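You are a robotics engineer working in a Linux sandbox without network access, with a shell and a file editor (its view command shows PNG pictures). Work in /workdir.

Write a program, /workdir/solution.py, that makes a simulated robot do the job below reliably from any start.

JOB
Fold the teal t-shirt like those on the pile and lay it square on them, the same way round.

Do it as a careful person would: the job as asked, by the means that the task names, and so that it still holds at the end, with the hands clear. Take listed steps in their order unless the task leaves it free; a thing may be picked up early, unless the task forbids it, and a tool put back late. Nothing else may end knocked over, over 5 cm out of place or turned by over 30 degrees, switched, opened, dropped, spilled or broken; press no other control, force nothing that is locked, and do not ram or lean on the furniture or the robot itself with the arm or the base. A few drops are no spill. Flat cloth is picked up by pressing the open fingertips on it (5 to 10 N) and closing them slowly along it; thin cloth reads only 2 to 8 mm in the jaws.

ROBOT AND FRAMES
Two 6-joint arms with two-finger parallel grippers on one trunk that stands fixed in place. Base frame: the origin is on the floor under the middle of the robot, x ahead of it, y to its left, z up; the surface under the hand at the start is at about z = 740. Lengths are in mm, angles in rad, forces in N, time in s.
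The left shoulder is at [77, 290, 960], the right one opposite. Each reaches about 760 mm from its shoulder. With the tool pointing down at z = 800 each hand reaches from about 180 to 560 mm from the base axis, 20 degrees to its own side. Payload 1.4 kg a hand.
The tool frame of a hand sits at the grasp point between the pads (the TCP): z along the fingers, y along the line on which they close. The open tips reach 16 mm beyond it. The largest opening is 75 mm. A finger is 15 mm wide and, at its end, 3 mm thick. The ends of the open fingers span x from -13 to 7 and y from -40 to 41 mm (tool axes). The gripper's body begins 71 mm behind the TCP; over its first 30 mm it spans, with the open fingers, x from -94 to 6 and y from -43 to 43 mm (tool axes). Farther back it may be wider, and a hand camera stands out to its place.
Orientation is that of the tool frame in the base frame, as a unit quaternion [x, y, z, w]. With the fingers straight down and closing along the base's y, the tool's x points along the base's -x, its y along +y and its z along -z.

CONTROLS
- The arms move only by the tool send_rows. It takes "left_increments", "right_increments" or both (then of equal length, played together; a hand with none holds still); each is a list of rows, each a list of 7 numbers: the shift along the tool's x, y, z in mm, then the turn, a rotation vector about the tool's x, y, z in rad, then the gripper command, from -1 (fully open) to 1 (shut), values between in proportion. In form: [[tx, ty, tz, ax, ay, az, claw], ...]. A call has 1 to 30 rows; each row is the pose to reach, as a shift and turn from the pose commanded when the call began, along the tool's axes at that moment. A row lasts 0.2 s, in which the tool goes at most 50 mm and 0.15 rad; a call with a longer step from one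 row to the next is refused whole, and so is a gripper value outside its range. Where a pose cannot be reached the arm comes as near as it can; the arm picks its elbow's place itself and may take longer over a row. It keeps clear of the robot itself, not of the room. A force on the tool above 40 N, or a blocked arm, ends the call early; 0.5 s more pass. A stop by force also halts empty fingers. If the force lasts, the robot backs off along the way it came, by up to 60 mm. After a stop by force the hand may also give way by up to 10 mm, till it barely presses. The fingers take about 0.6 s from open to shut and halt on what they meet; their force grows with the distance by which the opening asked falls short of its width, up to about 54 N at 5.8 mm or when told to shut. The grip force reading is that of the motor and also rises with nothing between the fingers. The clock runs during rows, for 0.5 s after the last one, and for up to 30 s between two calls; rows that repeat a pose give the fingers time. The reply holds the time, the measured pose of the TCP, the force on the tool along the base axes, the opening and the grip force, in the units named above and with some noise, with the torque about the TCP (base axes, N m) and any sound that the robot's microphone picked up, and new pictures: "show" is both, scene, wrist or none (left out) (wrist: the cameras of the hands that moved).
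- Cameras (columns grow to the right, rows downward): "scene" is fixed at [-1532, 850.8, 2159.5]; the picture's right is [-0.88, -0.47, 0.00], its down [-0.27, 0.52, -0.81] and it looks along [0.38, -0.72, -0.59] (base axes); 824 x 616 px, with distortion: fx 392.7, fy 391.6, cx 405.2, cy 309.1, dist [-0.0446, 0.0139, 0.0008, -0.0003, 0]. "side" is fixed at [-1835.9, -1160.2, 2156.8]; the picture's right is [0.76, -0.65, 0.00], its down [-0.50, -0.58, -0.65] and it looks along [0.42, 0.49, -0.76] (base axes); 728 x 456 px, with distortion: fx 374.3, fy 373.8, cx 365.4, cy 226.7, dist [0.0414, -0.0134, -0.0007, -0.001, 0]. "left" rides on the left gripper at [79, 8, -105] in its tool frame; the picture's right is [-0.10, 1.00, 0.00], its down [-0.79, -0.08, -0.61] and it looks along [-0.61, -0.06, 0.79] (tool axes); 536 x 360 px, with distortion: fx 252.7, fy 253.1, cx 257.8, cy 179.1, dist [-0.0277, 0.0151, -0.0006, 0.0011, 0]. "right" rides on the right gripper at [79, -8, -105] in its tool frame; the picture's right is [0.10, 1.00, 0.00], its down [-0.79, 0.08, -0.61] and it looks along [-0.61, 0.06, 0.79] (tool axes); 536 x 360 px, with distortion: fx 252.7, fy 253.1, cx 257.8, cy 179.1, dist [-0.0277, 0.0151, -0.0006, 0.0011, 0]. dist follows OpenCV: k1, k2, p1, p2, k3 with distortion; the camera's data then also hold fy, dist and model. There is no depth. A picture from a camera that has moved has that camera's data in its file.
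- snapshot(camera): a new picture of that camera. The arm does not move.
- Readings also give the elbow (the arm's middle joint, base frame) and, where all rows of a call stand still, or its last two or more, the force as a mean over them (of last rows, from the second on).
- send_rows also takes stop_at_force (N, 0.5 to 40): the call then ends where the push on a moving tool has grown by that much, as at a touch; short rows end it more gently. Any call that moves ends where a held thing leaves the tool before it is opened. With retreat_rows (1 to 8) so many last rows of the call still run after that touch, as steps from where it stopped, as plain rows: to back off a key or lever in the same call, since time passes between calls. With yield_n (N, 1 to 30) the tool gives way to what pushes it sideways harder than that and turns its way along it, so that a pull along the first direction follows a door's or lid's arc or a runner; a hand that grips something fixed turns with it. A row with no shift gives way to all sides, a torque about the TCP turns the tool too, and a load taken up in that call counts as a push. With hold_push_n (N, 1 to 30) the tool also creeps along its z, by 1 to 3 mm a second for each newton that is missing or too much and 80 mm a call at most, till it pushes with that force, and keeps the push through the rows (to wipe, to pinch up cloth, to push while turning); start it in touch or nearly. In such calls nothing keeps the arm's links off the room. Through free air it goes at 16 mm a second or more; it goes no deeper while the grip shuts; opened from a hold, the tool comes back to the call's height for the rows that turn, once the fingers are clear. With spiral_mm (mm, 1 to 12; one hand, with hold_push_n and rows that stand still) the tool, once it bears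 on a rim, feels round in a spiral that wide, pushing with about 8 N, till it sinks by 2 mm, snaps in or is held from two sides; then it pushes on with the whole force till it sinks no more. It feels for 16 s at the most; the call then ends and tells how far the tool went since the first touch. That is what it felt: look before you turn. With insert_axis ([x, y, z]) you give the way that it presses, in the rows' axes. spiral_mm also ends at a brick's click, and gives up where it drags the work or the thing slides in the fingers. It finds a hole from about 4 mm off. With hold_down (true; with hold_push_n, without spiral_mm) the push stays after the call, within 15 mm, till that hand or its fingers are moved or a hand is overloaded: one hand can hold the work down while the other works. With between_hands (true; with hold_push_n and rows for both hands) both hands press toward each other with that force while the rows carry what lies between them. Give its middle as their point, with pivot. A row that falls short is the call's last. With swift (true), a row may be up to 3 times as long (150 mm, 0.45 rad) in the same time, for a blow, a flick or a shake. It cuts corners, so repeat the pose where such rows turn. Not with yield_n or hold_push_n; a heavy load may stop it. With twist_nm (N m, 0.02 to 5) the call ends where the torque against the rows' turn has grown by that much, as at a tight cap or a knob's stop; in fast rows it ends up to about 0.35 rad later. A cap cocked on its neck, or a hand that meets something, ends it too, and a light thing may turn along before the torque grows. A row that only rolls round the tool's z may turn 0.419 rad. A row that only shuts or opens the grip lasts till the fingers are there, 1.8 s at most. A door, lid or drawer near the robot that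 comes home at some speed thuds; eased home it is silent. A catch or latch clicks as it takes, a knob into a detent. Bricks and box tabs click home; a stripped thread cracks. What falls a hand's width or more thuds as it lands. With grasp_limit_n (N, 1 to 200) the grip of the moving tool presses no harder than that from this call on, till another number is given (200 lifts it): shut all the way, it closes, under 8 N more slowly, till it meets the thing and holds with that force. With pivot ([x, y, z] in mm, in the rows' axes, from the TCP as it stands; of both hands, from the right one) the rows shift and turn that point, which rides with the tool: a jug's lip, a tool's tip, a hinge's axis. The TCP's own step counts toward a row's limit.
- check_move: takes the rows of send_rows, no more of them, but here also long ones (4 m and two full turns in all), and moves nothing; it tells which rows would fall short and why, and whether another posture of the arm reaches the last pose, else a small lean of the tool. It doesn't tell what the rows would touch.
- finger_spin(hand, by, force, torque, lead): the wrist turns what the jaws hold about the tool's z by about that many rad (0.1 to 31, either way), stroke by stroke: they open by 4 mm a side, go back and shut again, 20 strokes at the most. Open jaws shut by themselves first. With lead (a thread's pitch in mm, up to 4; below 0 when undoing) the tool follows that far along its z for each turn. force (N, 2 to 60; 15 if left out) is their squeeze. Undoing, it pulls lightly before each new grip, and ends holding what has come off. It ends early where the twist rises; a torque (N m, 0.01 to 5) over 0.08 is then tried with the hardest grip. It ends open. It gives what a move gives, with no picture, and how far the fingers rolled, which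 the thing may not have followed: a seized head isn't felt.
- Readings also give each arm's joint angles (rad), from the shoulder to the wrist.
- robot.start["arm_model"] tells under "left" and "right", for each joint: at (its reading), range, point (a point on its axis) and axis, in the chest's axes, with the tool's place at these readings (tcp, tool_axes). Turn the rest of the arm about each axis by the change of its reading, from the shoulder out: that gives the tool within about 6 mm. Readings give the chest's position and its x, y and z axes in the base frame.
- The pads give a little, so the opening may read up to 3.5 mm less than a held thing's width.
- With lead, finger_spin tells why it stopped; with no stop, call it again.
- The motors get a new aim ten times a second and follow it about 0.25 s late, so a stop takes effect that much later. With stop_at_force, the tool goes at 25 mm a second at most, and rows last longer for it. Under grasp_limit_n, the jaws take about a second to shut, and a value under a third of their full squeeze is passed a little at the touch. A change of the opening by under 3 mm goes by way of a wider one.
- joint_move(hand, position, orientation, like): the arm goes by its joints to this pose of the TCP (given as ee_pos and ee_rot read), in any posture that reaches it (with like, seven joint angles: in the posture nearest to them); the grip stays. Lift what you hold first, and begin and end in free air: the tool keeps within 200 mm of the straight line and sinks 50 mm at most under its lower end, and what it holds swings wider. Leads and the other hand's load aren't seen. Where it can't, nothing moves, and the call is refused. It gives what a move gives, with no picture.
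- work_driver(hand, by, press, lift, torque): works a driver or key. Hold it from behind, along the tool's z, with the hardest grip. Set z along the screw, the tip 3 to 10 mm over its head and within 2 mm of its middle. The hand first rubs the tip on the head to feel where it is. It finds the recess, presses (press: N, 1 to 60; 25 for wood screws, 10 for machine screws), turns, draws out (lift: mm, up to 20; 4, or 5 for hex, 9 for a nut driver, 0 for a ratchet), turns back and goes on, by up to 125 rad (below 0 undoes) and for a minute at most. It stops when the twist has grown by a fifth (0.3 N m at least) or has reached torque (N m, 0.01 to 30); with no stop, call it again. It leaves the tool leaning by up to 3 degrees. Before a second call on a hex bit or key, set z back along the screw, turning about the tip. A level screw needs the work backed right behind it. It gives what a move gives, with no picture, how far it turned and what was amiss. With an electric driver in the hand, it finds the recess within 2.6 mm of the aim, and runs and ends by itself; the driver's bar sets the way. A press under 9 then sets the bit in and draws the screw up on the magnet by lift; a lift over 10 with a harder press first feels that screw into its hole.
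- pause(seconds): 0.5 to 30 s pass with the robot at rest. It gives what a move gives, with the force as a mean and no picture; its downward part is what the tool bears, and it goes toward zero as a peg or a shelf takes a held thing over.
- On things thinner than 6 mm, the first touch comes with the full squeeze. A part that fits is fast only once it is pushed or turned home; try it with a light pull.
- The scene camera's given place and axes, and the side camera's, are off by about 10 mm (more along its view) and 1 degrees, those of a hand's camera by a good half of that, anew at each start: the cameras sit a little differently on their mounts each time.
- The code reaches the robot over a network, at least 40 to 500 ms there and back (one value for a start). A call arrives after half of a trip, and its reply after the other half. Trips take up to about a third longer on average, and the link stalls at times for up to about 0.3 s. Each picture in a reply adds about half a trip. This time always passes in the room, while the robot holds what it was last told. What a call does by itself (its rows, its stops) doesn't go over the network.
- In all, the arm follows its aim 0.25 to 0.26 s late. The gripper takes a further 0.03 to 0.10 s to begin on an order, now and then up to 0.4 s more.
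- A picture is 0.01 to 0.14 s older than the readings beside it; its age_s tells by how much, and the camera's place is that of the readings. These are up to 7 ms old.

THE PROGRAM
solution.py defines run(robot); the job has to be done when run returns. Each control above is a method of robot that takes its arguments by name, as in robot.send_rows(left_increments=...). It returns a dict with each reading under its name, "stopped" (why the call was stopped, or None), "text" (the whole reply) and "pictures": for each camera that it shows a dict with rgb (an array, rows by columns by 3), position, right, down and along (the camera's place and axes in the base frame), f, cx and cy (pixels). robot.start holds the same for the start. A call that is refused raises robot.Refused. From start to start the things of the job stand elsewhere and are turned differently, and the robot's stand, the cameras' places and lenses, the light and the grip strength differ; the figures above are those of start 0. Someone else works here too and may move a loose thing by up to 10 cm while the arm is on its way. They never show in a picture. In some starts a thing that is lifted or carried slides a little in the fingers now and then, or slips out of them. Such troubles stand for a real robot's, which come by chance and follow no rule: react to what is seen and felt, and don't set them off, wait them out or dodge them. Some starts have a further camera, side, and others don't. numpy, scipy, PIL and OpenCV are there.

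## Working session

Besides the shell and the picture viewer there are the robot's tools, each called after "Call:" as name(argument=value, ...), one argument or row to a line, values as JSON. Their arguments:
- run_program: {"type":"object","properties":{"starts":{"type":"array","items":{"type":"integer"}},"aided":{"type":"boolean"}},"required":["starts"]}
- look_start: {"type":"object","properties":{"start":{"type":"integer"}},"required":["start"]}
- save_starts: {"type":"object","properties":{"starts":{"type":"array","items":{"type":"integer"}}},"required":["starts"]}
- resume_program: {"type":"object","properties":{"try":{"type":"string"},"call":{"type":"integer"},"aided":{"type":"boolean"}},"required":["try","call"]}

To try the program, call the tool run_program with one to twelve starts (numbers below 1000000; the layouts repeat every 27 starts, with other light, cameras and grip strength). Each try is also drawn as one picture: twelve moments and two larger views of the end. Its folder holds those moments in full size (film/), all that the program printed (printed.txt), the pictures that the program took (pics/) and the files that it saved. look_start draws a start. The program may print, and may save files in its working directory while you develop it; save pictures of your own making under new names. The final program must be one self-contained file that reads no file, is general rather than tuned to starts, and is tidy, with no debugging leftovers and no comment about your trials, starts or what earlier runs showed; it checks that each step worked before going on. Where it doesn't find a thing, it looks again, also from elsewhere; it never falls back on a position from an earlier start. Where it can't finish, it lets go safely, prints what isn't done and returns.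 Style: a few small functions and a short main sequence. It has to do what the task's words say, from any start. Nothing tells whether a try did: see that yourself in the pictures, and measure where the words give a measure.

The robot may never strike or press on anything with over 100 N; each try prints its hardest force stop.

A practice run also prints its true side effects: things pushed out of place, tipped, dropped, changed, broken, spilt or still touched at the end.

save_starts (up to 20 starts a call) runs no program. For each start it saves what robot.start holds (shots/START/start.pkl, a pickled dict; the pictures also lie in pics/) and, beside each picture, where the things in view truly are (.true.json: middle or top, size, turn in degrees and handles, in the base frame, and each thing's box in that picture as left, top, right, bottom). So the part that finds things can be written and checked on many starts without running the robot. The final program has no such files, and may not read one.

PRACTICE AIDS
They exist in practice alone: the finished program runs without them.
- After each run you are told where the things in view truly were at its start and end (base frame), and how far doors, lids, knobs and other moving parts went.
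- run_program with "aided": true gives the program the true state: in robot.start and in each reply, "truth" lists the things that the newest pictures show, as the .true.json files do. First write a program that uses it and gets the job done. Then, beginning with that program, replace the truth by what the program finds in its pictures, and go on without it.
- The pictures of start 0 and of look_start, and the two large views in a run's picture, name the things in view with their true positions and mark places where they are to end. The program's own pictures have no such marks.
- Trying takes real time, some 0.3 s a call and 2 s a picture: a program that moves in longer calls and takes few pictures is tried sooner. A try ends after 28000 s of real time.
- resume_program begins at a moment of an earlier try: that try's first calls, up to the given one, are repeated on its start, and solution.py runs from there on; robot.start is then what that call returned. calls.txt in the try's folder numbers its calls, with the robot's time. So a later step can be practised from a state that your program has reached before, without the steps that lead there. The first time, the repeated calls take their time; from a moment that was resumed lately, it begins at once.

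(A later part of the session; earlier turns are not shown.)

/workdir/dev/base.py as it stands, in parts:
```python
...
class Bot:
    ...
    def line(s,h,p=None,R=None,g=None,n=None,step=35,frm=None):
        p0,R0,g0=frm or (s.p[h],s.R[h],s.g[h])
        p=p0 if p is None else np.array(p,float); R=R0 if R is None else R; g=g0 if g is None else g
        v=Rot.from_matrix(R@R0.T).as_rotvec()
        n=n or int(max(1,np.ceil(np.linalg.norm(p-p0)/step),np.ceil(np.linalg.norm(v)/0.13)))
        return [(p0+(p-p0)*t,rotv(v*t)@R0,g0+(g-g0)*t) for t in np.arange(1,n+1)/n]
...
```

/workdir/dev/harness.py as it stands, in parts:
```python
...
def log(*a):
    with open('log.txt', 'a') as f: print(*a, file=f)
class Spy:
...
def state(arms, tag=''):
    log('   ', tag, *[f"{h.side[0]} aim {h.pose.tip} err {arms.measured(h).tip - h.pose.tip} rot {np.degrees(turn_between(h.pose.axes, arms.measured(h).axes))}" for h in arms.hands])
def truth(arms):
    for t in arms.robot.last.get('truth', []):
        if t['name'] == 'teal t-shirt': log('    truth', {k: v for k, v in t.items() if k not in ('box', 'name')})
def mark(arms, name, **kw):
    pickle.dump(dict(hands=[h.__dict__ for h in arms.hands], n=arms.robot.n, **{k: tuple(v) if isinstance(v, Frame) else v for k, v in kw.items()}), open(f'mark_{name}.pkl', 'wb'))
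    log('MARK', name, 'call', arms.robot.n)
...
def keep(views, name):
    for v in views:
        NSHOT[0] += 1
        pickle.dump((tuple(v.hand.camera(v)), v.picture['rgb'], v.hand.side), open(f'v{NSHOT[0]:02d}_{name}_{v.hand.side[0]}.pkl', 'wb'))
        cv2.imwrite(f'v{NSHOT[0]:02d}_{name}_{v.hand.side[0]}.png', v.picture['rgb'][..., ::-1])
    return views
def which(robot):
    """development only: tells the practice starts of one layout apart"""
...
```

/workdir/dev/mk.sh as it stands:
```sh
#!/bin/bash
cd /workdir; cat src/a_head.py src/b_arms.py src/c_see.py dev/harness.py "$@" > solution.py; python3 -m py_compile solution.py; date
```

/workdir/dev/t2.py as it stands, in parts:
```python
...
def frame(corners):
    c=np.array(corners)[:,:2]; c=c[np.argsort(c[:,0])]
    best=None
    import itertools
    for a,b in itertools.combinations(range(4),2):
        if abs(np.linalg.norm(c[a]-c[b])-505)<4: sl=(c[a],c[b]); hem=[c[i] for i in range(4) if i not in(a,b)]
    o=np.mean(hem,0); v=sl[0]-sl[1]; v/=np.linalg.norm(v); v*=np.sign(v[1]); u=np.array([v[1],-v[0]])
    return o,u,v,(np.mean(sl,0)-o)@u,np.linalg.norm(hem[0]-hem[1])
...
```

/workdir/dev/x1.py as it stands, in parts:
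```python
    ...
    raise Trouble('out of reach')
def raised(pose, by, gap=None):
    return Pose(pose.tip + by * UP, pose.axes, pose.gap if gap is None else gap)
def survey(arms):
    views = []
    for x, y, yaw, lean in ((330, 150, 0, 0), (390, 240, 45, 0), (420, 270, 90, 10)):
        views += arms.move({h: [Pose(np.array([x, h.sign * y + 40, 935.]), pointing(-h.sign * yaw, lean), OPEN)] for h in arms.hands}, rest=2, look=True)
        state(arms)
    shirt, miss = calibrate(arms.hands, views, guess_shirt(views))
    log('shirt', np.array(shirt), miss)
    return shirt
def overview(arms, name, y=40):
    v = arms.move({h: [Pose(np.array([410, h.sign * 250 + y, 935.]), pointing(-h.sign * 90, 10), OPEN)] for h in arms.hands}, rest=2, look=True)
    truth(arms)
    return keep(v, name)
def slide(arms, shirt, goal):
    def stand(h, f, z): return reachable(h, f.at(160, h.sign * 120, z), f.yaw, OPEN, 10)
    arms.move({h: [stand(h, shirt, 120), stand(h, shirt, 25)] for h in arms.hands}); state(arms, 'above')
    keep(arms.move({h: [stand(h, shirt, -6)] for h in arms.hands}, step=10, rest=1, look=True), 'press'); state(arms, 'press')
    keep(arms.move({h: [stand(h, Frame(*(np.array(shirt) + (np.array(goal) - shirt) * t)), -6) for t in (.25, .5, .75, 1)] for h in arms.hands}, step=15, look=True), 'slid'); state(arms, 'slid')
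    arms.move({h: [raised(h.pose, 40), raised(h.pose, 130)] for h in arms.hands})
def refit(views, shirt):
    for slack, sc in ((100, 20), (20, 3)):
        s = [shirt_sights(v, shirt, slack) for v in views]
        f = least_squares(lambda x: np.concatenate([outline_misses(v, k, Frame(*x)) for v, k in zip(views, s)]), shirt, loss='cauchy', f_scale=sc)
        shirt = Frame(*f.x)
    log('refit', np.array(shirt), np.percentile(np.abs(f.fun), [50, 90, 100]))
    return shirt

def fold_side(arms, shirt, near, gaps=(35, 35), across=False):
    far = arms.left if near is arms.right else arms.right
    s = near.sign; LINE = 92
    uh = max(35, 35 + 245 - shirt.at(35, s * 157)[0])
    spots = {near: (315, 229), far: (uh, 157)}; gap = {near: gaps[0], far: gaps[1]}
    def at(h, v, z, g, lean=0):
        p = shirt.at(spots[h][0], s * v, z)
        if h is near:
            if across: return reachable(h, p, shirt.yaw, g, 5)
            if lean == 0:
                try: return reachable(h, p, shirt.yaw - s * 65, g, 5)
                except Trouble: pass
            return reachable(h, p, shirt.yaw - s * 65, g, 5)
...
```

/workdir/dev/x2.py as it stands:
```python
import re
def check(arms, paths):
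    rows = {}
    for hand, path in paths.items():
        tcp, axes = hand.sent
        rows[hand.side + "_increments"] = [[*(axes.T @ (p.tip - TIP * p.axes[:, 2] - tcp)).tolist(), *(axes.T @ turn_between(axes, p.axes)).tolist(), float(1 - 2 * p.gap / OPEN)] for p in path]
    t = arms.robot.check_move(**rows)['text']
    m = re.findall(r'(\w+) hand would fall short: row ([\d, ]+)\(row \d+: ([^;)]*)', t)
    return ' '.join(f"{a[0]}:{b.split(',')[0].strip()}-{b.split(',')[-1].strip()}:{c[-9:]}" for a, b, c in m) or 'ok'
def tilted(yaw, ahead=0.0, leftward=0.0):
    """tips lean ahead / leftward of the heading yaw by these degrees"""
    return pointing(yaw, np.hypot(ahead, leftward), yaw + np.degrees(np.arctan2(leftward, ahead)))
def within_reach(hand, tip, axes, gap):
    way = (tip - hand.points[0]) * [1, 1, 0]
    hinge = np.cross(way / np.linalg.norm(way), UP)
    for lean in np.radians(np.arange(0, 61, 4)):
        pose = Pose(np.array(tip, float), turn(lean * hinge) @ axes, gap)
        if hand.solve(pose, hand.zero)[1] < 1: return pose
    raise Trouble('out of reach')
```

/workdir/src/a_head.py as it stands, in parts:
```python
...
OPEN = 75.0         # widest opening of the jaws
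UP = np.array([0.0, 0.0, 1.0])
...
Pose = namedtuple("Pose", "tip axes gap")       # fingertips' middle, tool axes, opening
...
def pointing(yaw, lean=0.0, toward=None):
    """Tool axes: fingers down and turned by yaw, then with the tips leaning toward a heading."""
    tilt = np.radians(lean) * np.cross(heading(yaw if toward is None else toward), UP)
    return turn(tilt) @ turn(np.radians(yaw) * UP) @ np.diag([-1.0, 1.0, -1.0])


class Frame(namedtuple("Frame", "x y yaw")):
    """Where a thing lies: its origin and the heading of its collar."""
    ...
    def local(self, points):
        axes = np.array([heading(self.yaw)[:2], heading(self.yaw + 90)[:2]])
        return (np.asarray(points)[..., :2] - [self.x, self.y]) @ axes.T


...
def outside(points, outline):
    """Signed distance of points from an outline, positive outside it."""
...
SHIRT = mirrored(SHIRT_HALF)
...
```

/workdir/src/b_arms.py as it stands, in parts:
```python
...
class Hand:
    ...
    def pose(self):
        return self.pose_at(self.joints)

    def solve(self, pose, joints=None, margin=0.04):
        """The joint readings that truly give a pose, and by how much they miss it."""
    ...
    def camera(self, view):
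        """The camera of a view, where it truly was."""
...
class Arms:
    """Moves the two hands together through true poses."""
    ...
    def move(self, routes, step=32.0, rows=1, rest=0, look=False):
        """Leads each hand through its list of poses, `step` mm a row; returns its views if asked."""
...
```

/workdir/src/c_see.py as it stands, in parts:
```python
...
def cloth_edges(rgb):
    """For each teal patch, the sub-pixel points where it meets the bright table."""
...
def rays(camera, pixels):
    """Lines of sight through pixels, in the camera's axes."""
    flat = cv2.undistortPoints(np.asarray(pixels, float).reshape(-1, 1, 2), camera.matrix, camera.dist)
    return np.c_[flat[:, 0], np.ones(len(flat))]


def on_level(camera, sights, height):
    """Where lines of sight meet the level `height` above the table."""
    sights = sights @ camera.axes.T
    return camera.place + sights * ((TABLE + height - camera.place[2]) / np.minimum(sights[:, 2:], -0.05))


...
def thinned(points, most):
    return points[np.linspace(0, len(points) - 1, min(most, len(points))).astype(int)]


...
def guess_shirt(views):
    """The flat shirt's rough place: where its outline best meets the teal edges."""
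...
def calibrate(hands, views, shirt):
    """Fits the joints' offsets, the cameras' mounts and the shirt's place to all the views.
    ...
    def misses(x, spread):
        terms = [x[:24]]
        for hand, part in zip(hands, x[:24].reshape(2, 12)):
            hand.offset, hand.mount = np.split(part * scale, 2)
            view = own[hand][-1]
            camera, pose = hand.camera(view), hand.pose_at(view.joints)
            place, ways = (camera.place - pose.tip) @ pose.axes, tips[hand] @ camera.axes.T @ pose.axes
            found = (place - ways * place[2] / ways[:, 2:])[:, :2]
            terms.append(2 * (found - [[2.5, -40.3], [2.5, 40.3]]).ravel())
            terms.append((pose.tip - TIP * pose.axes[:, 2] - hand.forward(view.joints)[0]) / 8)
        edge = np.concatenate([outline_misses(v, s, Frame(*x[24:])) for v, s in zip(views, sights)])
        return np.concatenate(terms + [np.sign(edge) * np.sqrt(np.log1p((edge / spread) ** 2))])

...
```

```bash
cd /workdir; cat $(ls -d runs/* | tail -1)/log.txt
```

```text
200 10 0 r:4-11:other arm                       l:4-4:other arm r:11-11:s posture      l:11-11:ot's body r:11-11:s posture    l:10-11:ot's body r:11-11:s posture   
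200 10 -10 r:9-11:other arm                       r:11-11:s posture                      r:11-11:s posture                      l:11-11:ot's body r:11-11:s posture   
200 10 -20 r:11-11:other arm                      l:8-9:other arm r:7-11:other arm       l:7-11:other arm r:11-11:s posture     r:9-11:other arm                      
225 10 0 r:5-11:other arm                       r:5-5:other arm                        l:11-11:ot's body                      l:10-11:ot's body                     
225 10 -10 r:5-10:other arm                       ok                                     ok                                     ok                                    
225 10 -20 l:4-4:other arm r:5-9:other arm        r:5-11:other arm                       r:6-11:other arm                       r:8-10:other arm                      
200 50 0 ok                                     ok                                     l:11-11:ot's body                      l:10-11:ot's body                     
200 50 -10 r:9-9:other arm                        ok                                     ok                                     l:11-11:ot's body                     
200 50 -20 ok                                     l:6-11:other arm r:10-11:other arm     r:6-11:other arm                       r:9-10:other arm                      
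200 -30 0 r:6-11:other arm                       r:6-10:other arm                       l:11-11:ot's body                      l:10-11:ot's body                     
200 -30 -10 l:11-11:other arm r:4-11:other arm     r:10-11:other arm                      ok                                     l:11-11:ot's body                     
200 -30 -20 r:6-11:other arm                       ok                                     l:3-11:s posture r:8-11:other arm      r:9-10:other arm                      
half 185 55 90 l:1-1:other arm r:1-1:other arm        l:1-2:other arm r:2-2:other arm        l:10-10:s posture                      ok                                    
half 185 55 65 l:1-1:other arm r:1-1:other arm        l:1-2:other arm r:1-2:ot's body        l:1-2:ot's body r:1-2:ot's body        l:1-3:ot's body r:1-3:ot's body       
half 185 70 90 l:1-2:other arm r:1-2:other arm        ok                                     ok                                     l:10-10:s posture                     
half 185 70 65 l:1-2:other arm r:1-2:other arm        l:1-2:ot's body r:1-10:ot's body       l:1-2:ot's body r:1-2:ot's body        l:1-3:ot's body r:1-3:ot's body       
half 200 55 90 l:1-2:other arm r:1-2:other arm        l:1-2:other arm r:2-2:other arm        ok                                     l:10-10:s posture                     
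half 200 55 65 l:1-2:other arm r:1-2:other arm        l:1-2:other arm r:2-2:other arm        ok                                     ok                                    
half 200 70 90 l:1-2:other arm r:1-2:other arm        ok                                     ok                                     ok                                    
half 200 70 65 l:1-2:other arm r:1-2:other arm        ok                                     ok                                     ok                                    
half 215 55 90 l:1-1:other arm r:1-1:other arm        l:1-2:other arm r:2-2:other arm        ok                                     ok                                    
half 215 55 65 l:1-1:other arm r:1-1:other arm        l:1-2:other arm r:2-2:other arm        ok                                     ok                                    
half 215 70 90 l:1-10:other arm r:1-2:other arm       ok                                     ok                                     ok                                    
half 215 70 65 l:1-2:other arm r:1-2:other arm        ok                                     ok                                     ok                                    
half 230 55 90 l:1-10:other arm r:1-1:other arm       l:1-2:other arm r:2-2:other arm        ok                                     r:10-10:stretched                     
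half 230 55 65 l:10-10:stretched                      l:1-2:other arm r:2-2:other arm        ok                                     ok                                    
half 230 70 90 l:1-2:other arm r:1-2:other arm        ok                                     ok                                     ok                                    
half 230 70 65 l:1-2:other arm r:1-2:other arm        ok                                     ok                                     ok                                    
```

```bash
cd /workdir; sed -i 's#forward(view.joints)\[0\]) / 8)#forward(view.joints)[0]) / 6)#' src/c_see.py
python3 - <<'EOF'
s=open('/workdir/dev/x2.py').read()
s=s.replace("hand.solve(pose, hand.zero)[1] < 1","hand.solve(pose, hand.zero, 0.1)[1] < 1")
s+='''
def raised(pose, by, gap=None):
    return Pose(pose.tip + by * UP, pose.axes, pose.gap if gap is None else gap)
def survey(arms):
    views = []
    for x, y, yaw, lean in ((330, 150, 0, 0), (390, 240, 45, 0), (420, 270, 90, 10)):
        views += arms.move({h: [Pose(np.array([x, h.sign * y + 40, 935.]), pointing(-h.sign * yaw, lean), OPEN)] for h in arms.hands}, rest=2, look=True)
    shirt, miss = calibrate(arms.hands, views, guess_shirt(views))
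    log('shirt', np.array(shirt), miss)
    return shirt
def overview(arms, name, shirt, u=220):
    v = arms.move({h: [within_reach(h, shirt.at(u - h.sign * 40, h.sign * 165, 190), pointing(shirt.yaw - h.sign * 90, 5), 0)] for h in arms.hands}, rest=2, look=True)
    truth(arms)
    return keep(v, name)
def edge_points(views, frame, height):
    out = []
    for v in views:
        cam = v.hand.camera(v)
        out += [on_level(cam, rays(cam, p), height) for p in cloth_edges(v.picture['rgb'])]
    p = frame.local(np.vstack(out))
    return p[(np.abs(p[:, 1]) < 290) & (p[:, 0] > -60) & (p[:, 0] < 520)]
def refit(views, shirt, side):
    p = edge_points(views, shirt, 3); p = thinned(p[p[:, 1] * side > 70], 200)
    w = np.array([shirt.at(*q) for q in p])
    for sc in (20, 3):
        f = least_squares(lambda x: outside(Frame(*x).local(w), SHIRT), shirt, loss='cauchy', f_scale=sc); shirt = Frame(*f.x)
    log('refit', np.array(shirt), np.percentile(np.abs(f.fun), [50, 90, 100]))
    return shirt
def profile(views, shirt, height=8):
    for v in views:
        s = v.hand.sign; p = edge_points([v], shirt, height); p = p[(p[:, 1] * s > 30) & (p[:, 1] * s < 190)]
        log('    edge', v.hand.side, np.array([np.max(s * p[np.abs(p[:, 0] - u) < 10, 1], initial=0) for u in range(15, 440, 35)]).round())
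def tolerant(arms, routes, **kw):
    try: return arms.move(routes, **kw)
    except Trouble as t:
        log('    tolerated', t); return arms.move({h: r[-1:] for h, r in routes.items()}, **kw)

def fold_side(arms, shirt, goal, near, gap=30, inset=6, tilt=0, ridge=False, line=(92, 95), name='a'):
    far = arms.left if near is arms.right else arms.right
    s = near.sign
    u = {near: 325, far: 28}; edge = {near: 243, far: 166}; line = {near: line[1], far: line[0]}
    gaps = {near: max(gap, 30), far: gap}
    mid = {h: edge[h] - inset - gaps[h] / 2 for h in u}; held = {h: mid[h] - gaps[h] / 2 for h in u}
    if ridge: u[far] = 32; mid[far] = held[far] = 157
    def at(h, f, v, z, g, t=0.0):
        if h is near: axes = tilted(f.yaw, 0, -s * tilt * (1 - t))
        elif ridge: axes = pointing(f.yaw + s * 90, 55 * t)
        else: axes = tilted(f.yaw, -10, s * (25 * t - tilt * (1 - t)))
        return within_reach(h, f.at(u[h], s * v, z), axes, g)
    arms.move({near: [at(near, shirt, mid[near], 120, gaps[near])], far: [Pose(np.array([310, -s * 40, 810.]), at(far, shirt, 0, 0, 0).axes, gap)]})
    arms.move({h: [at(h, shirt, mid[h], 45, gaps[h]), at(h, shirt, mid[h], 20, gaps[h])] for h in u}); state(arms, 'above')
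    arms.move({h: [at(h, shirt, mid[h], -11, gaps[h])] for h in u}, step=12, rest=1); state(arms, 'press')
    keep(tolerant(arms, {h: [at(h, shirt, held[h], -11, 0)] for h in u}, rows=6, rest=1, look=True), name + 'pinch'); state(arms, 'pinch')
    def arc(h, f, a):
        r = held[h] - line[h]
        return at(h, f, line[h] + r * np.cos(a), 8 + 0.8 * r * np.sin(a) + 8 * a / np.pi, 0, max(0, a - 0.5) / (np.pi - 0.5))
    arms.move({h: [arc(h, shirt, 0), arc(h, shirt, 0.3)] + [arc(h, Frame(*(shirt + t * (np.array(goal) - shirt))), 0.5) for t in (0.5, 1)] for h in u}, step=20); state(arms, 'dragged')
    keep(arms.move({h: [arc(h, goal, a) for a in np.radians([50, 70, 90, 110, 125, 140, 155, 170, 180])] for h in u}, step=25, look=True), name + 'over'); state(arms, 'over')
    arms.move({h: [raised(h.pose, 3, gaps[h] + 10)] for h in u}, rows=3)
    arms.move({near: [raised(near.pose, 50), Pose(goal.at(290, s * 120, 130), pointing(0, 15), 0)], far: [Pose(far.pose.tip + [5, -s * 20, 45], far.pose.axes, gap + 10), Pose(np.array([310, -s * 140, 850.]), pointing(0), 0)]})
'''
open('/workdir/dev/x2.py','w').write(s)
EOF
cat > dev/m1.py <<'EOF'
def run(robot):
    k = which(robot)
    arms = Arms(Spy(robot))
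    shirt = survey(arms); truth(arms)
    kw = {0: dict(), 27: dict(gap=45, inset=-10, tilt=6), 54: dict(gap=22, inset=4), 81: dict(gap=28, ridge=True), 108: dict(gap=45)}[k]
    goal = Frame(210, 10, 0)
    fold_side(arms, shirt, goal, arms.right, **kw)
    v = overview(arms, 'fold1', goal); shirt = refit(v, goal, 1); profile(v, shirt)
    mark(arms, 'fold1', shirt=shirt)
    fold_side(arms, shirt, shirt, arms.left, name='b', **kw)
    v = overview(arms, 'fold2', goal); profile(v, shirt)
    mark(arms, 'fold2', shirt=shirt)
EOF
dev/mk.sh dev/x2.py dev/m1.py
```

```text
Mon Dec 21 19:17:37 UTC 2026
```

Call:
run_program(
  starts=[0,27,54,81,108],
  aided=true,
)

```text
start 0: the program crashed; ended at 21 s after 6 calls; force stops 0; side effects: lw tee is still touched; picture: runs/013_start0/film.png
truly, at the start (base frame, mm): teal t-shirt middle [437.0, 44.0, 742.0]; folded teal t-shirt middle [410.0, -393.0, 792.0], turned -72.0 degrees; folded teal t-shirt middle [421.0, -392.0, 771.0], turned -71.0 degrees; folded teal t-shirt middle [413.0, -387.0, 750.0], turned -73.0 degrees
truly, at the end (base frame, mm): teal t-shirt middle [437.0, 44.0, 742.0]; folded teal t-shirt middle [413.0, -387.0, 750.0], turned -73.0 degrees; folded teal t-shirt middle [421.0, -392.0, 771.0], turned -71.0 degrees; folded teal t-shirt middle [410.0, -393.0, 792.0], turned -72.0 degrees
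Traceback (most recent call last):
  File "solution.py", line 502, in run
    fold_side(arms, shirt, goal, arms.right, **kw)
    ~~~~~~~~~^^^^^^^^^^^^^^^^^^^^^^^^^^^^^^^^^^^^^
  File "solution.py", line 487, in fold_side
    arms.move({h: [at(h, shirt, mid[h], -11, gaps[h])] for h in u}, step=12, rest=1); state(arms, 'press')
    ~~~~~~~~~^^^^^^^^^^^^^^^^^^^^^^^^^^^^^^^^^^^^^^^^^^^^^^^^^^^^^^^^^^^^^^^^^^^^^^^
  File "solution.py", line 205, in move
    self.send({hand: path[first:first + 30] for hand, path in paths.items()},
    ~~~~~~~~~^^^^^^^^^^^^^^^^^^^^^^^^^^^^^^^^^^^^^^^^^^^^^^^^^^^^^^^^^^^^^^^^
  File "solution.py", line 221, in send
    raise Trouble(self.reply["stopped"] or "a hand could not get where it had to")
<run_path>.Trouble: a hand could not get where it had to

start 27: the program crashed; ended at 21 s after 6 calls; force stops 0; side effects: lw tee is still touched; picture: runs/013_start27/film.png
truly, at the start (base frame, mm): teal t-shirt middle [437.0, 44.0, 742.0]; folded teal t-shirt middle [410.0, -393.0, 792.0], turned -72.0 degrees; folded teal t-shirt middle [421.0, -392.0, 771.0], turned -71.0 degrees; folded teal t-shirt middle [413.0, -387.0, 750.0], turned -73.0 degrees
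truly, at the end (base frame, mm): teal t-shirt middle [437.0, 44.0, 742.0]; folded teal t-shirt middle [413.0, -387.0, 750.0], turned -73.0 degrees; folded teal t-shirt middle [421.0, -392.0, 771.0], turned -71.0 degrees; folded teal t-shirt middle [410.0, -393.0, 792.0], turned -72.0 degrees; reactor leaflet middle [625.0, -304.0, 543.0], turned -90.0 degrees
Traceback (most recent call last):
  File "solution.py", line 502, in run
    fold_side(arms, shirt, goal, arms.right, **kw)
    ~~~~~~~~~^^^^^^^^^^^^^^^^^^^^^^^^^^^^^^^^^^^^^
  File "solution.py", line 487, in fold_side
    arms.move({h: [at(h, shirt, mid[h], -11, gaps[h])] for h in u}, step=12, rest=1); state(arms, 'press')
    ~~~~~~~~~^^^^^^^^^^^^^^^^^^^^^^^^^^^^^^^^^^^^^^^^^^^^^^^^^^^^^^^^^^^^^^^^^^^^^^^
  File "solution.py", line 205, in move
    self.send({hand: path[first:first + 30] for hand, path in paths.items()},
    ~~~~~~~~~^^^^^^^^^^^^^^^^^^^^^^^^^^^^^^^^^^^^^^^^^^^^^^^^^^^^^^^^^^^^^^^^
  File "solution.py", line 221, in send
    raise Trouble(self.reply["stopped"] or "a hand could not get where it had to")
<run_path>.Trouble: a hand could not get where it had to

start 54: the program crashed; ended at 22 s after 6 calls; force stops 0; side effects: lw tee is still touched; picture: runs/013_start54/film.png
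truly, at the start (base frame, mm): teal t-shirt middle [437.0, 44.0, 742.0]; folded teal t-shirt middle [410.0, -393.0, 792.0], turned -72.0 degrees; folded teal t-shirt middle [421.0, -392.0, 771.0], turned -71.0 degrees; folded teal t-shirt middle [413.0, -387.0, 750.0], turned -73.0 degrees
truly, at the end (base frame, mm): teal t-shirt middle [437.0, 44.0, 742.0]; folded teal t-shirt middle [413.0, -387.0, 750.0], turned -73.0 degrees; folded teal t-shirt middle [421.0, -392.0, 771.0], turned -71.0 degrees; folded teal t-shirt middle [410.0, -393.0, 792.0], turned -72.0 degrees; reactor leaflet middle [625.0, -304.0, 543.0], turned -90.0 degrees
Traceback (most recent call last):
  File "solution.py", line 502, in run
    fold_side(arms, shirt, goal, arms.right, **kw)
    ~~~~~~~~~^^^^^^^^^^^^^^^^^^^^^^^^^^^^^^^^^^^^^
  File "solution.py", line 487, in fold_side
    arms.move({h: [at(h, shirt, mid[h], -11, gaps[h])] for h in u}, step=12, rest=1); state(arms, 'press')
    ~~~~~~~~~^^^^^^^^^^^^^^^^^^^^^^^^^^^^^^^^^^^^^^^^^^^^^^^^^^^^^^^^^^^^^^^^^^^^^^^
  File "solution.py", line 205, in move
    self.send({hand: path[first:first + 30] for hand, path in paths.items()},
    ~~~~~~~~~^^^^^^^^^^^^^^^^^^^^^^^^^^^^^^^^^^^^^^^^^^^^^^^^^^^^^^^^^^^^^^^^
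  File "solution.py", line 221, in send
    raise Trouble(self.reply["stopped"] or "a hand could not get where it had to")
<run_path>.Trouble: a hand could not get where it had to

start 81: the program crashed; ended at 19 s after 5 calls; force stops 0; side effects: none; picture: runs/013_start81/film.png
truly, at the start (base frame, mm): teal t-shirt middle [437.0, 44.0, 742.0]; folded teal t-shirt middle [410.0, -393.0, 792.0], turned -72.0 degrees; folded teal t-shirt middle [421.0, -392.0, 771.0], turned -71.0 degrees; folded teal t-shirt middle [413.0, -387.0, 750.0], turned -73.0 degrees
truly, at the end (base frame, mm): teal t-shirt middle [437.0, 44.0, 742.0]; folded teal t-shirt middle [421.0, -392.0, 771.0], turned -71.0 degrees; folded teal t-shirt middle [410.0, -393.0, 792.0], turned -72.0 degrees; folded teal t-shirt middle [413.0, -387.0, 750.0], turned -73.0 degrees
Traceback (most recent call last):
  File "solution.py", line 502, in run
    fold_side(arms, shirt, goal, arms.right, **kw)
    ~~~~~~~~~^^^^^^^^^^^^^^^^^^^^^^^^^^^^^^^^^^^^^
  File "solution.py", line 486, in fold_side
    arms.move({h: [at(h, shirt, mid[h], 45, gaps[h]), at(h, shirt, mid[h], 20, gaps[h])] for h in u}); state(arms, 'above')
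    ~~~~~~~~~^^^^^^^^^^^^^^^^^^^^^^^^^^^^^^^^^^^^^^^^^^^^^^^^^^^^^^^^^^^^^^^^^^^^^^^^^^^^^^^^^^^^^^^^
  File "solution.py", line 205, in move
    self.send({hand: path[first:first + 30] for hand, path in paths.items()},
    ~~~~~~~~~^^^^^^^^^^^^^^^^^^^^^^^^^^^^^^^^^^^^^^^^^^^^^^^^^^^^^^^^^^^^^^^^
  File "solution.py", line 221, in send
    raise Trouble(self.reply["stopped"] or "a hand could not get where it had to")
<run_path>.Trouble: a hand could not get where it had to

start 108: the program crashed; ended at 21 s after 6 calls; force stops 0; side effects: lw tee is still touched; picture: runs/013_start108/film.png
truly, at the start (base frame, mm): teal t-shirt middle [437.0, 44.0, 742.0]; folded teal t-shirt middle [410.0, -393.0, 792.0], turned -72.0 degrees; folded teal t-shirt middle [421.0, -392.0, 771.0], turned -71.0 degrees; folded teal t-shirt middle [413.0, -387.0, 750.0], turned -73.0 degrees
truly, at the end (base frame, mm): teal t-shirt middle [437.0, 44.0, 742.0]; folded teal t-shirt middle [413.0, -387.0, 750.0], turned -73.0 degrees; folded teal t-shirt middle [421.0, -392.0, 771.0], turned -71.0 degrees; folded teal t-shirt middle [410.0, -393.0, 792.0], turned -72.0 degrees
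Traceback (most recent call last):
  File "solution.py", line 502, in run
    fold_side(arms, shirt, goal, arms.right, **kw)
    ~~~~~~~~~^^^^^^^^^^^^^^^^^^^^^^^^^^^^^^^^^^^^^
  File "solution.py", line 487, in fold_side
    arms.move({h: [at(h, shirt, mid[h], -11, gaps[h])] for h in u}, step=12, rest=1); state(arms, 'press')
    ~~~~~~~~~^^^^^^^^^^^^^^^^^^^^^^^^^^^^^^^^^^^^^^^^^^^^^^^^^^^^^^^^^^^^^^^^^^^^^^^
  File "solution.py", line 205, in move
    self.send({hand: path[first:first + 30] for hand, path in paths.items()},
    ~~~~~~~~~^^^^^^^^^^^^^^^^^^^^^^^^^^^^^^^^^^^^^^^^^^^^^^^^^^^^^^^^^^^^^^^^
  File "solution.py", line 221, in send
    raise Trouble(self.reply["stopped"] or "a hand could not get where it had to")
<run_path>.Trouble: a hand could not get where it had to
```

```bash
cd /workdir; tail -n 5 runs/013_start{0,27,81}/log.txt; grep shirt runs/013*/log.txt
```

```text
==> runs/013_start0/log.txt <==
    truth {'centre': [437.0, 44.0, 742.0], 'corners': [[523.0, -219.0, 743.0], [579.0, 282.0, 743.0], [225.0, 235.0, 742.0], [189.0, -96.0, 742.0]], 'top_z': 749.0}
[4] send_rows t=18.1 real 6 l:[319.4, 40.2, 826.3] F[-3.7, 2.1, 0.3] w29.9 r:[503.2, -190.2, 879.9] F[-4.8, -1.4, 0.0] w30.1
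[5] send_rows t=20.0 real 2 l:[208.1, -78.9, 775.8] F[-1.6, -0.2, 0.7] w29.9 r:[499.1, -190.2, 776.7] F[0.0, 1.8, 0.5] w30.1
    above l aim [203.1 -75.3 760. ] err [-3.8  1.2 -0.7] rot [ 0.6  0.5 -0.5] r aim [ 488.2 -188.7  760. ] err [-5.  -1.2 -0.5] rot [-0.2  0.9  0.1]
[6] send_rows t=21.2 real 7 l:[208.9, -81.0, 758.4] F[0.9, 0.6, 8.1] w29.9 r:[504.1, -189.2, 756.8] F[0.5, 0.6, 8.1] w30.1 left hand out of reach, approached as far as the arm can: row 3 (row 3: the arm would meet the robot's body; short by 4.0 mm and 0.0 rad)

==> runs/013_start27/log.txt <==
    truth {'centre': [437.0, 44.0, 742.0], 'corners': [[523.0, -219.0, 743.0], [579.0, 282.0, 743.0], [225.0, 235.0, 742.0], [189.0, -96.0, 742.0]], 'top_z': 749.0}
[4] send_rows t=17.2 real 4 l:[321.9, 35.7, 824.9] F[-1.5, 1.4, -0.5] w44.6 r:[499.7, -203.7, 874.5] F[-4.4, -1.1, -1.1] w45.2
[5] send_rows t=19.4 real 2 l:[204.7, -86.3, 775.2] F[-0.7, 0.1, -0.7] w44.6 r:[496.2, -203.8, 772.4] F[-0.4, 1.2, 1.6] w45.2
    above l aim [197.7 -83.  760. ] err [-3.   3.5 -0.8] rot [ 1.2  0.4 -0.1] r aim [ 481.4 -199.8  760. ] err [-4.3 -0.4 -0.7] rot [-0.3  1.  -0.2]
[6] send_rows t=20.9 real 3 l:[206.7, -91.0, 758.9] F[1.6, 0.8, 5.9] w44.7 r:[499.5, -203.3, 757.0] F[0.2, -0.7, 9.6] w44.8 left hand out of reach, approached as far as the arm can: row 3 (row 3: the arm would meet the robot's body; short by 5.0 mm and 0.0 rad)

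==> runs/013_start81/log.txt <==
[3] send_rows t=8.1 real 3 l:[418.3, 312.3, 949.4] F[-2.4, -0.5, -0.9] w74.9 r:[416.2, -233.5, 946.2] F[2.2, 1.4, -0.3] w75.0
shirt [194.3  68.6  -6.8] 0.6643739180811619
    truth {'centre': [437.0, 44.0, 742.0], 'corners': [[523.0, -219.0, 743.0], [579.0, 282.0, 743.0], [225.0, 235.0, 742.0], [189.0, -96.0, 742.0]], 'top_z': 749.0}
[4] send_rows t=17.4 real 5 l:[319.8, 33.5, 825.0] F[-1.4, 2.2, 0.4] w28.4 r:[502.4, -188.2, 879.2] F[-5.7, -0.6, -0.4] w30.1
[5] send_rows t=19.3 real 2 l:[218.6, -96.6, 801.5] F[-1.4, 2.8, -0.5] w28.4 r:[501.9, -188.0, 804.2] F[0.1, 0.0, 0.8] w30.1 left hand out of reach, approached as far as the arm can: row 6 (row 6: the arm would meet the robot's body; short by 4.0 mm and 0.0 rad)
runs/013_start0/log.txt:shirt [193.4  72.1  -7.2] 0.6826986364585736
runs/013_start108/log.txt:shirt [194.   69.8  -6.7] 0.9195614749258897
runs/013_start27/log.txt:shirt [190.9  72.8  -7.8] 1.009573786735477
runs/013_start54/log.txt:shirt [192.9  71.8  -7.5] 0.7759810046713971
runs/013_start81/log.txt:shirt [194.3  68.6  -6.8] 0.6643739180811619
```

```bash
cd /workdir; python3 - <<'EOF'
s=open('/workdir/dev/x2.py').read()
s=s.replace("    if ridge: u[far] = 32; mid[far] = held[far] = 157\n","    u[far] += max(0, (232 if ridge else 208) - shirt.at(u[far], s * 150)[0])\n    if ridge: mid[far] = held[far] = 157\n")
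s=s.replace("        else: axes = tilted(f.yaw, -10, s * (25 * t - tilt * (1 - t)))","        else: axes = tilted(f.yaw, np.interp(f.at(u[h], s * v)[0], [205, 265], [-16, -6]), s * (25 * t - tilt * (1 - t)))")
s=s.replace("at(far, shirt, 0, 0, 0).axes","at(far, shirt, 150, 0, 0).axes")
open('/workdir/dev/x2.py','w').write(s)
s=open('/workdir/dev/harness.py').read()
s+='''
def run(robot):
    import traceback
    try: main(robot)
    except Exception: log(traceback.format_exc()[-900:])
'''
open('/workdir/dev/harness.py','w').write(s)
EOF
sed -i 's/^def run(/def main(/' dev/m1.py; dev/mk.sh dev/x2.py dev/m1.py
```

```text
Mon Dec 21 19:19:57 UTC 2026
```

Call:
run_program(
  starts=[0,27,54,81,108],
  aided=true,
)

```text
start 0: the program ran to its end; ended at 43 s after 14 calls; force stops 0; side effects: none; picture: runs/014_start0/film.png
truly, at the start (base frame, mm): teal t-shirt middle [437.0, 44.0, 742.0]; folded teal t-shirt middle [410.0, -393.0, 792.0], turned -72.0 degrees; folded teal t-shirt middle [421.0, -392.0, 771.0], turned -71.0 degrees; folded teal t-shirt middle [413.0, -387.0, 750.0], turned -73.0 degrees
truly, at the end (base frame, mm): teal t-shirt middle [450.0, 42.0, 745.0]

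start 27: the program ran to its end; ended at 46 s after 14 calls; force stops 0; side effects: none; picture: runs/014_start27/film.png
truly, at the start (base frame, mm): teal t-shirt middle [437.0, 44.0, 742.0]; folded teal t-shirt middle [410.0, -393.0, 792.0], turned -72.0 degrees; folded teal t-shirt middle [421.0, -392.0, 771.0], turned -71.0 degrees; folded teal t-shirt middle [413.0, -387.0, 750.0], turned -73.0 degrees
truly, at the end (base frame, mm): teal t-shirt middle [451.0, 42.0, 744.0]

start 54: the program ran to its end; ended at 49 s after 14 calls; force stops 0; side effects: none; picture: runs/014_start54/film.png
truly, at the start (base frame, mm): teal t-shirt middle [437.0, 44.0, 742.0]; folded teal t-shirt middle [410.0, -393.0, 792.0], turned -72.0 degrees; folded teal t-shirt middle [421.0, -392.0, 771.0], turned -71.0 degrees; folded teal t-shirt middle [413.0, -387.0, 750.0], turned -73.0 degrees
truly, at the end (base frame, mm): teal t-shirt middle [451.0, 39.0, 746.0]; flow battery leaflet middle [625.0, 196.0, 543.0], turned -90.0 degrees

start 81: the program ran to its end; ended at 25 s after 8 calls; force stops 0; side effects: lw tee is still touched; picture: runs/014_start81/film.png
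truly, at the start (base frame, mm): teal t-shirt middle [437.0, 44.0, 742.0]; folded teal t-shirt middle [410.0, -393.0, 792.0], turned -72.0 degrees; folded teal t-shirt middle [421.0, -392.0, 771.0], turned -71.0 degrees; folded teal t-shirt middle [413.0, -387.0, 750.0], turned -73.0 degrees
truly, at the end (base frame, mm): teal t-shirt middle [439.0, 22.0, 749.0]; folded teal t-shirt middle [421.0, -392.0, 771.0], turned -71.0 degrees; folded teal t-shirt middle [410.0, -393.0, 792.0], turned -72.0 degrees; folded teal t-shirt middle [413.0, -387.0, 750.0], turned -73.0 degrees

start 108: the program ran to its end; ended at 43 s after 14 calls; force stops 0; side effects: none; picture: runs/014_start108/film.png
truly, at the start (base frame, mm): teal t-shirt middle [437.0, 44.0, 742.0]; folded teal t-shirt middle [410.0, -393.0, 792.0], turned -72.0 degrees; folded teal t-shirt middle [421.0, -392.0, 771.0], turned -71.0 degrees; folded teal t-shirt middle [413.0, -387.0, 750.0], turned -73.0 degrees
truly, at the end (base frame, mm): teal t-shirt middle [448.0, 40.0, 745.0]
```

```bash
cd /workdir; cut -c1-330 runs/014_start0/log.txt | tail -n +5; for s in 27 54 81 108; do echo == $s; grep -E "pinch|edge|refit|truth|reach|Trouble|toler|w[0-9]\.[0-9] .*w[0-9]\.[0-9]" runs/014_start$s/log.txt | cut -c1-300|tail -n +2; done; python3 dev/top.py "runs/014_start0/*fold1_?.pkl" "runs/014_start27/*fold1_?.pkl" "runs/014_start54/*fold1_?.pkl" "runs/014_start108/*fold1_?.pkl"
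```

```text
shirt [193.1  72.   -7.3] 0.7833952976575793
    truth {'centre': [437.0, 44.0, 742.0], 'corners': [[523.0, -219.0, 743.0], [579.0, 282.0, 743.0], [225.0, 235.0, 742.0], [189.0, -96.0, 742.0]], 'top_z': 749.0}
[4] send_rows t=17.1 real 8 l:[321.9, 40.5, 825.9] F[-3.8, 2.2, 0.3] w29.9 r:[502.4, -190.4, 878.9] F[-5.8, -1.6, -0.4] w30.1
[5] send_rows t=19.0 real 3 l:[215.6, -79.8, 775.9] F[-1.6, -0.2, 0.8] w29.9 r:[498.5, -190.5, 776.2] F[-0.1, 1.8, 0.6] w30.1
    above l aim [208.6 -76.2 760. ] err [-3.   1.1 -0.4] rot [ 0.5  0.2 -0.4] r aim [ 487.4 -189.4  760. ] err [-5.3 -1.1 -0.4] rot [-0.2  0.9 -0.1]
[6] send_rows t=20.4 real 7 l:[216.7, -82.7, 758.5] F[0.5, 1.6, 8.8] w29.9 r:[503.2, -189.6, 756.7] F[0.4, 0.8, 8.3] w30.1
    press l aim [208.6 -76.2 729. ] err [-2.4 -2.  13.6] rot [-0.2  0.  -0. ] r aim [ 487.4 -189.4  729. ] err [-0.7 -0.1 11.1] rot [ 0.   0.  -0.1]
[7] send_rows t=22.4 real 25 l:[218.7, -75.3, 759.3] F[1.7, -3.8, 5.4] w4.1 r:[505.3, -180.3, 757.5] F[-4.3, -2.9, 4.2] w3.2
    pinch l aim [210.5 -61.3 729. ] err [-3.4 -9.7 13.7] rot [-1.9  0.9 -0. ] r aim [ 489.3 -174.6  729. ] err [-0.5 -5.9 11.7] rot [-1.   0.4  0. ]
[8] send_rows t=24.6 real 34 l:[254.6, -120.2, 782.9] F[-3.3, 3.7, 0.2] w4.1 r:[548.3, -186.8, 808.4] F[-4.2, -1.1, 0.0] w3.2
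    dragged l aim [ 244.1 -115.3  763.8] err [ 1.8 -2.1  1.6] rot [-0.8 -0.3 -0.4] r aim [ 535.  -183.3  792.2] err [ 0.7 -2.1 -1.2] rot [-0.8 -0.3 -0.6]
[9] send_rows t=28.6 real 46 l:[250.9, -36.4, 767.8] F[1.5, -1.2, 0.3] w4.0 r:[540.2, 23.9, 769.7] F[-0.9, -0.9, 4.3] w3.1
    over l aim [244.1 -44.  756. ] err [-4.3  5.4 -4.7] rot [1.4 0.7 0. ] r aim [535.  27. 756.] err [-3.8 -3.4 -5.2] rot [-0.5  1.2  0.1]
[10] send_rows t=29.9 real 12 l:[251.4, -38.2, 771.6] F[1.1, -1.2, -1.1] w40.6 r:[541.0, 31.2, 778.0] F[-2.6, -1.8, 0.5] w39.8
[11] send_rows t=32.1 real 11 l:[319.7, 135.4, 868.0] F[0.4, 0.5, -0.4] w0.0 r:[507.4, -109.4, 886.0] F[4.4, 1.1, 0.3] w0.2
[12] send_rows t=36.2 real 4 l:[398.0, 173.5, 945.5] F[-1.8, 0.7, -1.7] w0.0 r:[482.8, -155.1, 944.5] F[-0.2, -0.5, -1.9] w0.2
    truth {'centre': [450.0, 42.0, 745.0], 'corners': [[226.0, -79.0, 744.0], [635.0, -86.0, 750.0], [564.0, 262.0, 742.0], [219.0, 176.0, 742.0]], 'top_z': 770.0}
refit [205.1  13.3  -1.1] [1.4 5.4 7.7]
    edge left [166. 167. 167. 168. 168. 168. 168. 190.   0.   0.   0. 167.  79.]
    edge right [88. 85. 81. 81. 82. 82. 83. 83. 85. 87. 89. 91. 79.]
MARK fold1 call 12
[13] send_rows t=40.6 real 3 l:[539.9, 234.1, 878.8] F[-5.3, 0.6, 0.4] w29.7 r:[327.1, -33.8, 822.4] F[1.5, 0.8, 1.2] w30.3
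[14] send_rows t=42.7 real 1 l:[546.2, 236.5, 807.9] F[1.3, 0.1, 0.6] w29.7 r:[255.2, 168.0, 803.2] F[-2.1, -3.3, -0.1] w30.3 right hand out of reach, approached as far as the arm can: row 7 (row 7: the arm would meet the other arm; short by 4.0 mm and 0.0 rad) the right forearm leant on something, up to 8 N
 fold_side(arms, shirt, shirt, arms.left, name='b', **kw)
    ~~~~~~~~~^^^^^^^^^^^^^^^^^^^^^^^^^^^^^^^^^^^^^^^^^^^^^^^
  File "solution.py", line 492, in fold_side
    arms.move({h: [at(h, shirt, mid[h], 45, gaps[h]), at(h, shirt, mid[h], 20, gaps[h])] for h in u}); state(arms, 'above')
    ~~~~~~~~~^^^^^^^^^^^^^^^^^^^^^^^^^^^^^^^^^^^^^^^^^^^^^^^^^^^^^^^^^^^^^^^^^^^^^^^^^^^^^^^^^^^^^^^^
  File "solution.py", line 205, in move
    self.send({hand: path[first:first + 30] for hand, path in paths.items()},
    ~~~~~~~~~^^^^^^^^^^^^^^^^^^^^^^^^^^^^^^^^^^^^^^^^^^^^^^^^^^^^^^^^^^^^^^^^
              "wrist" if look and first + 30 >= total else "none")
              ^^^^^^^^^^^^^^^^^^^^^^^^^^^^^^^^^^^^^^^^^^^^^^^^^^^^
  File "solution.py", line 221, in send
    raise Trouble(self.reply["stopped"] or "a hand could not get where it had to")
<run_path>.Trouble: a hand could not get where it had to

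== 27
[7] send_rows t=23.5 real 23 l:[220.6, -80.5, 759.3] F[2.0, -4.6, 6.5] w2.3 r:[504.4, -187.3, 757.2] F[-4.1, -2.0, 5.5] w2.6
    pinch l aim [210.5 -61.7 729. ] err [ -0.9 -13.1  15. ] rot [-2.6  0.3  0.4] r aim [ 484.7 -177.   729. ] err [ 0.7 -6.9 14.4] rot [-0.3 -0.1 -0.7]
[8] send_rows t=26.2 real 27 l:[256.2, -116.5, 769.7] F[-1.8, 4.9, -0.6] w2.3 r:[558.7, -190.2, 815.8] F[-3.9, -1.0, 0.7] w2.6 the right forearm leant on something, up to 9 N
[9] send_rows t=30.5 real 55 l:[254.5, -33.6, 766.1] F[1.6, -1.7, -0.4] w2.3 r:[543.1, 22.8, 771.5] F[-1.4, -1.5, 1.4] w2.3 the right forearm leant on something, up to 7 N
[11] send_rows t=34.7 real 10 l:[320.0, 134.8, 866.6] F[-1.0, 0.9, -1.5] w0.0 r:[511.3, -111.2, 884.2] F[3.9, 2.1, 0.8] w0.0
[12] send_rows t=39.1 real 4 l:[398.7, 175.0, 943.5] F[-0.7, -0.5, -2.3] w0.0 r:[486.9, -155.2, 940.9] F[0.0, 0.0, -0.3] w0.0
    truth {'centre': [451.0, 42.0, 744.0], 'corners': [[624.0, -107.0, 745.0], [573.0, 268.0, 741.0], [227.0, 196.0, 742.0], [223.0, -73.0, 754.0]], 'top_z': 762.0}
refit [205.3  33.3  -4. ] [ 0.8  7.3 11.7]
    edge left [167. 168. 168. 167. 168. 168. 168. 189.   0.   0.   0. 170.  84.]
    edge right [ 96.  95.  98. 100. 102. 104. 105. 105. 106.   0.   0. 113.  80.]
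[14] send_rows t=46.1 real 2 l:[552.1, 248.1, 814.6] F[-3.0, 0.6, 0.4] w44.8 r:[266.4, 168.0, 806.0] F[-2.0, -2.3, 0.7] w44.9 left hand out of reach, approached as far as the arm can: row 7 (row 7: the arm would meet the other arm; short by 3.0 mm and 0.0 rad)
    raise Trouble(self.reply["stopped"] or "a hand could not get where it had to")
<run_path>.Trouble: a hand could not get where it had to
== 54
[7] send_rows t=24.4 real 29 l:[219.8, -82.1, 759.4] F[1.1, -4.2, 5.0] w0.0 r:[503.9, -184.6, 757.6] F[-4.4, -2.4, 3.8] w1.7
    pinch l aim [209.3 -71.9 729. ] err [-1.2 -6.8 13.9] rot [-1.3  0.7  0.3] r aim [ 488.9 -178.3  729. ] err [-1.6 -7.  11. ] rot [-0.9  0.4  0. ]
[8] send_rows t=27.2 real 31 l:[255.3, -125.0, 787.4] F[-1.9, 3.9, -0.7] w0.0 r:[550.2, -186.8, 811.3] F[-4.9, 0.0, -0.1] w1.6
[9] send_rows t=31.6 real 46 l:[254.4, -25.3, 771.6] F[-0.9, -1.0, 0.7] w0.0 r:[538.8, 25.6, 768.9] F[-1.9, -2.8, 2.3] w1.7
[11] send_rows t=36.0 real 13 l:[318.5, 137.6, 868.4] F[-1.1, -0.4, -0.2] w0.0 r:[505.1, -109.8, 888.0] F[3.5, 1.4, 0.5] w0.1
[12] send_rows t=40.4 real 4 l:[398.4, 175.3, 946.2] F[-1.8, 0.4, -2.2] w0.0 r:[483.1, -153.6, 946.1] F[1.5, 0.4, -0.3] w0.1
    truth {'centre': [451.0, 39.0, 746.0], 'corners': [[232.0, -105.0, 748.0], [608.0, -105.0, 743.0], [582.0, 263.0, 741.0], [227.0, 191.0, 742.0]], 'top_z': 793.0}
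refit [209.3  29.6  -3.1] [ 2.9  8.1 10.6]
    edge left [164. 165. 167. 167. 168. 169. 169. 189.   0.   0.   0. 162.  54.]
    edge right [126. 124. 116. 114. 110. 107. 101.  98. 107.   0. 120. 116.  64.]
[14] send_rows t=48.4 real 4 l:[547.5, 244.2, 773.2] F[-3.1, -0.1, -0.4] w29.7 r:[252.6, 184.0, 770.7] F[-2.7, -3.1, 0.1] w22.1 left hand out of reach, approached as far as the arm can: row 9 (row 9: the arm would meet the other arm; short by 3.0 mm and 0.017 rad)
    raise Trouble(self.reply["stopped"] or "a hand could not get where it had to")
<run_path>.Trouble: a hand could not get where it had to
== 81
[7] send_rows t=22.4 real 31 l:[240.3, -99.6, 755.6] F[-0.4, 0.5, 8.0] w1.7 r:[505.9, -178.2, 757.8] F[-1.5, -2.3, 3.2] w3.6
    pinch l aim [231.  -94.4 729. ] err [ 0.   0.9 12.8] rot [ 0.5 -0.8  0.2] r aim [ 492.7 -175.   729. ] err [-0.6 -5.1 11.5] rot [-0.6  0.4 -0.3]
[8] send_rows t=24.5 real 47 l:[258.0, -110.0, 780.9] F[-1.7, 5.3, -0.1] w1.8 r:[538.3, -174.3, 815.2] F[-4.5, -0.5, -0.2] w3.6 left hand out of reach, approached as far as the arm can: row 6 (row 6: the arm would meet the other arm; short by 14.0 mm and 0.035 rad) the right upper arm leant on somet
    raise Trouble(self.reply["stopped"] or "a hand could not get where it had to")
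<run_path>.Trouble: a hand could not get where it had to
== 108
[7] send_rows t=22.2 real 26 l:[220.5, -64.3, 759.4] F[0.8, -4.7, 5.3] w2.8 r:[508.4, -165.6, 757.9] F[-2.6, -2.2, 3.8] w2.7
    pinch l aim [212.2 -47.7 729. ] err [ -3.5 -13.9  14.9] rot [-2.8  0.9  0.5] r aim [ 493.4 -159.6  729. ] err [ 0.3 -5.3 11.6] rot [-0.9  0.1  0. ]
[8] send_rows t=24.6 real 29 l:[252.9, -104.4, 776.8] F[-0.9, 3.7, 0.5] w3.0 r:[544.4, -175.5, 803.0] F[2.5, 1.2, -0.1] w2.7
[9] send_rows t=28.5 real 63 l:[249.7, -52.1, 768.5] F[0.6, -1.7, -1.4] w3.0 r:[534.7, 3.3, 775.7] F[-4.1, -3.3, 9.9] w2.7
[11] send_rows t=32.5 real 15 l:[319.3, 139.9, 865.8] F[-0.8, -0.2, -2.3] w0.0 r:[506.0, -109.1, 885.0] F[3.2, 1.8, 0.7] w0.0
[12] send_rows t=36.7 real 4 l:[397.3, 174.8, 942.4] F[-1.4, 0.3, -0.4] w0.0 r:[480.8, -156.6, 944.9] F[1.2, 0.2, -1.2] w0.0
    truth {'centre': [448.0, 40.0, 745.0], 'corners': [[227.0, -61.0, 742.0], [632.0, -86.0, 750.0], [568.0, 265.0, 742.0], [221.0, 181.0, 742.0]], 'top_z': 770.0}
refit [206.5  16.7  -1.1] [1.  5.  7.5]
    edge left [167. 167. 167. 168. 168. 168. 168. 189.   0.   0.   0. 168.  74.]
    edge right [79. 75. 81. 89. 93. 97. 99. 99. 99.  0.  0. 95. 75.]
[14] send_rows t=43.4 real 1 l:[548.0, 234.9, 805.8] F[0.8, -0.1, 1.2] w45.2 r:[257.9, 152.0, 804.6] F[-3.4, -5.4, 0.2] w45.5 right hand out of reach, approached as far as the arm can: row 7 (row 7: the arm would meet the other arm; short by 10.0 mm and 0.0 rad) the right forearm leant on something,
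    raise Trouble(self.reply["stopped"] or "a hand could not get where it had to")
<run_path>.Trouble: a hand could not get where it had to
```

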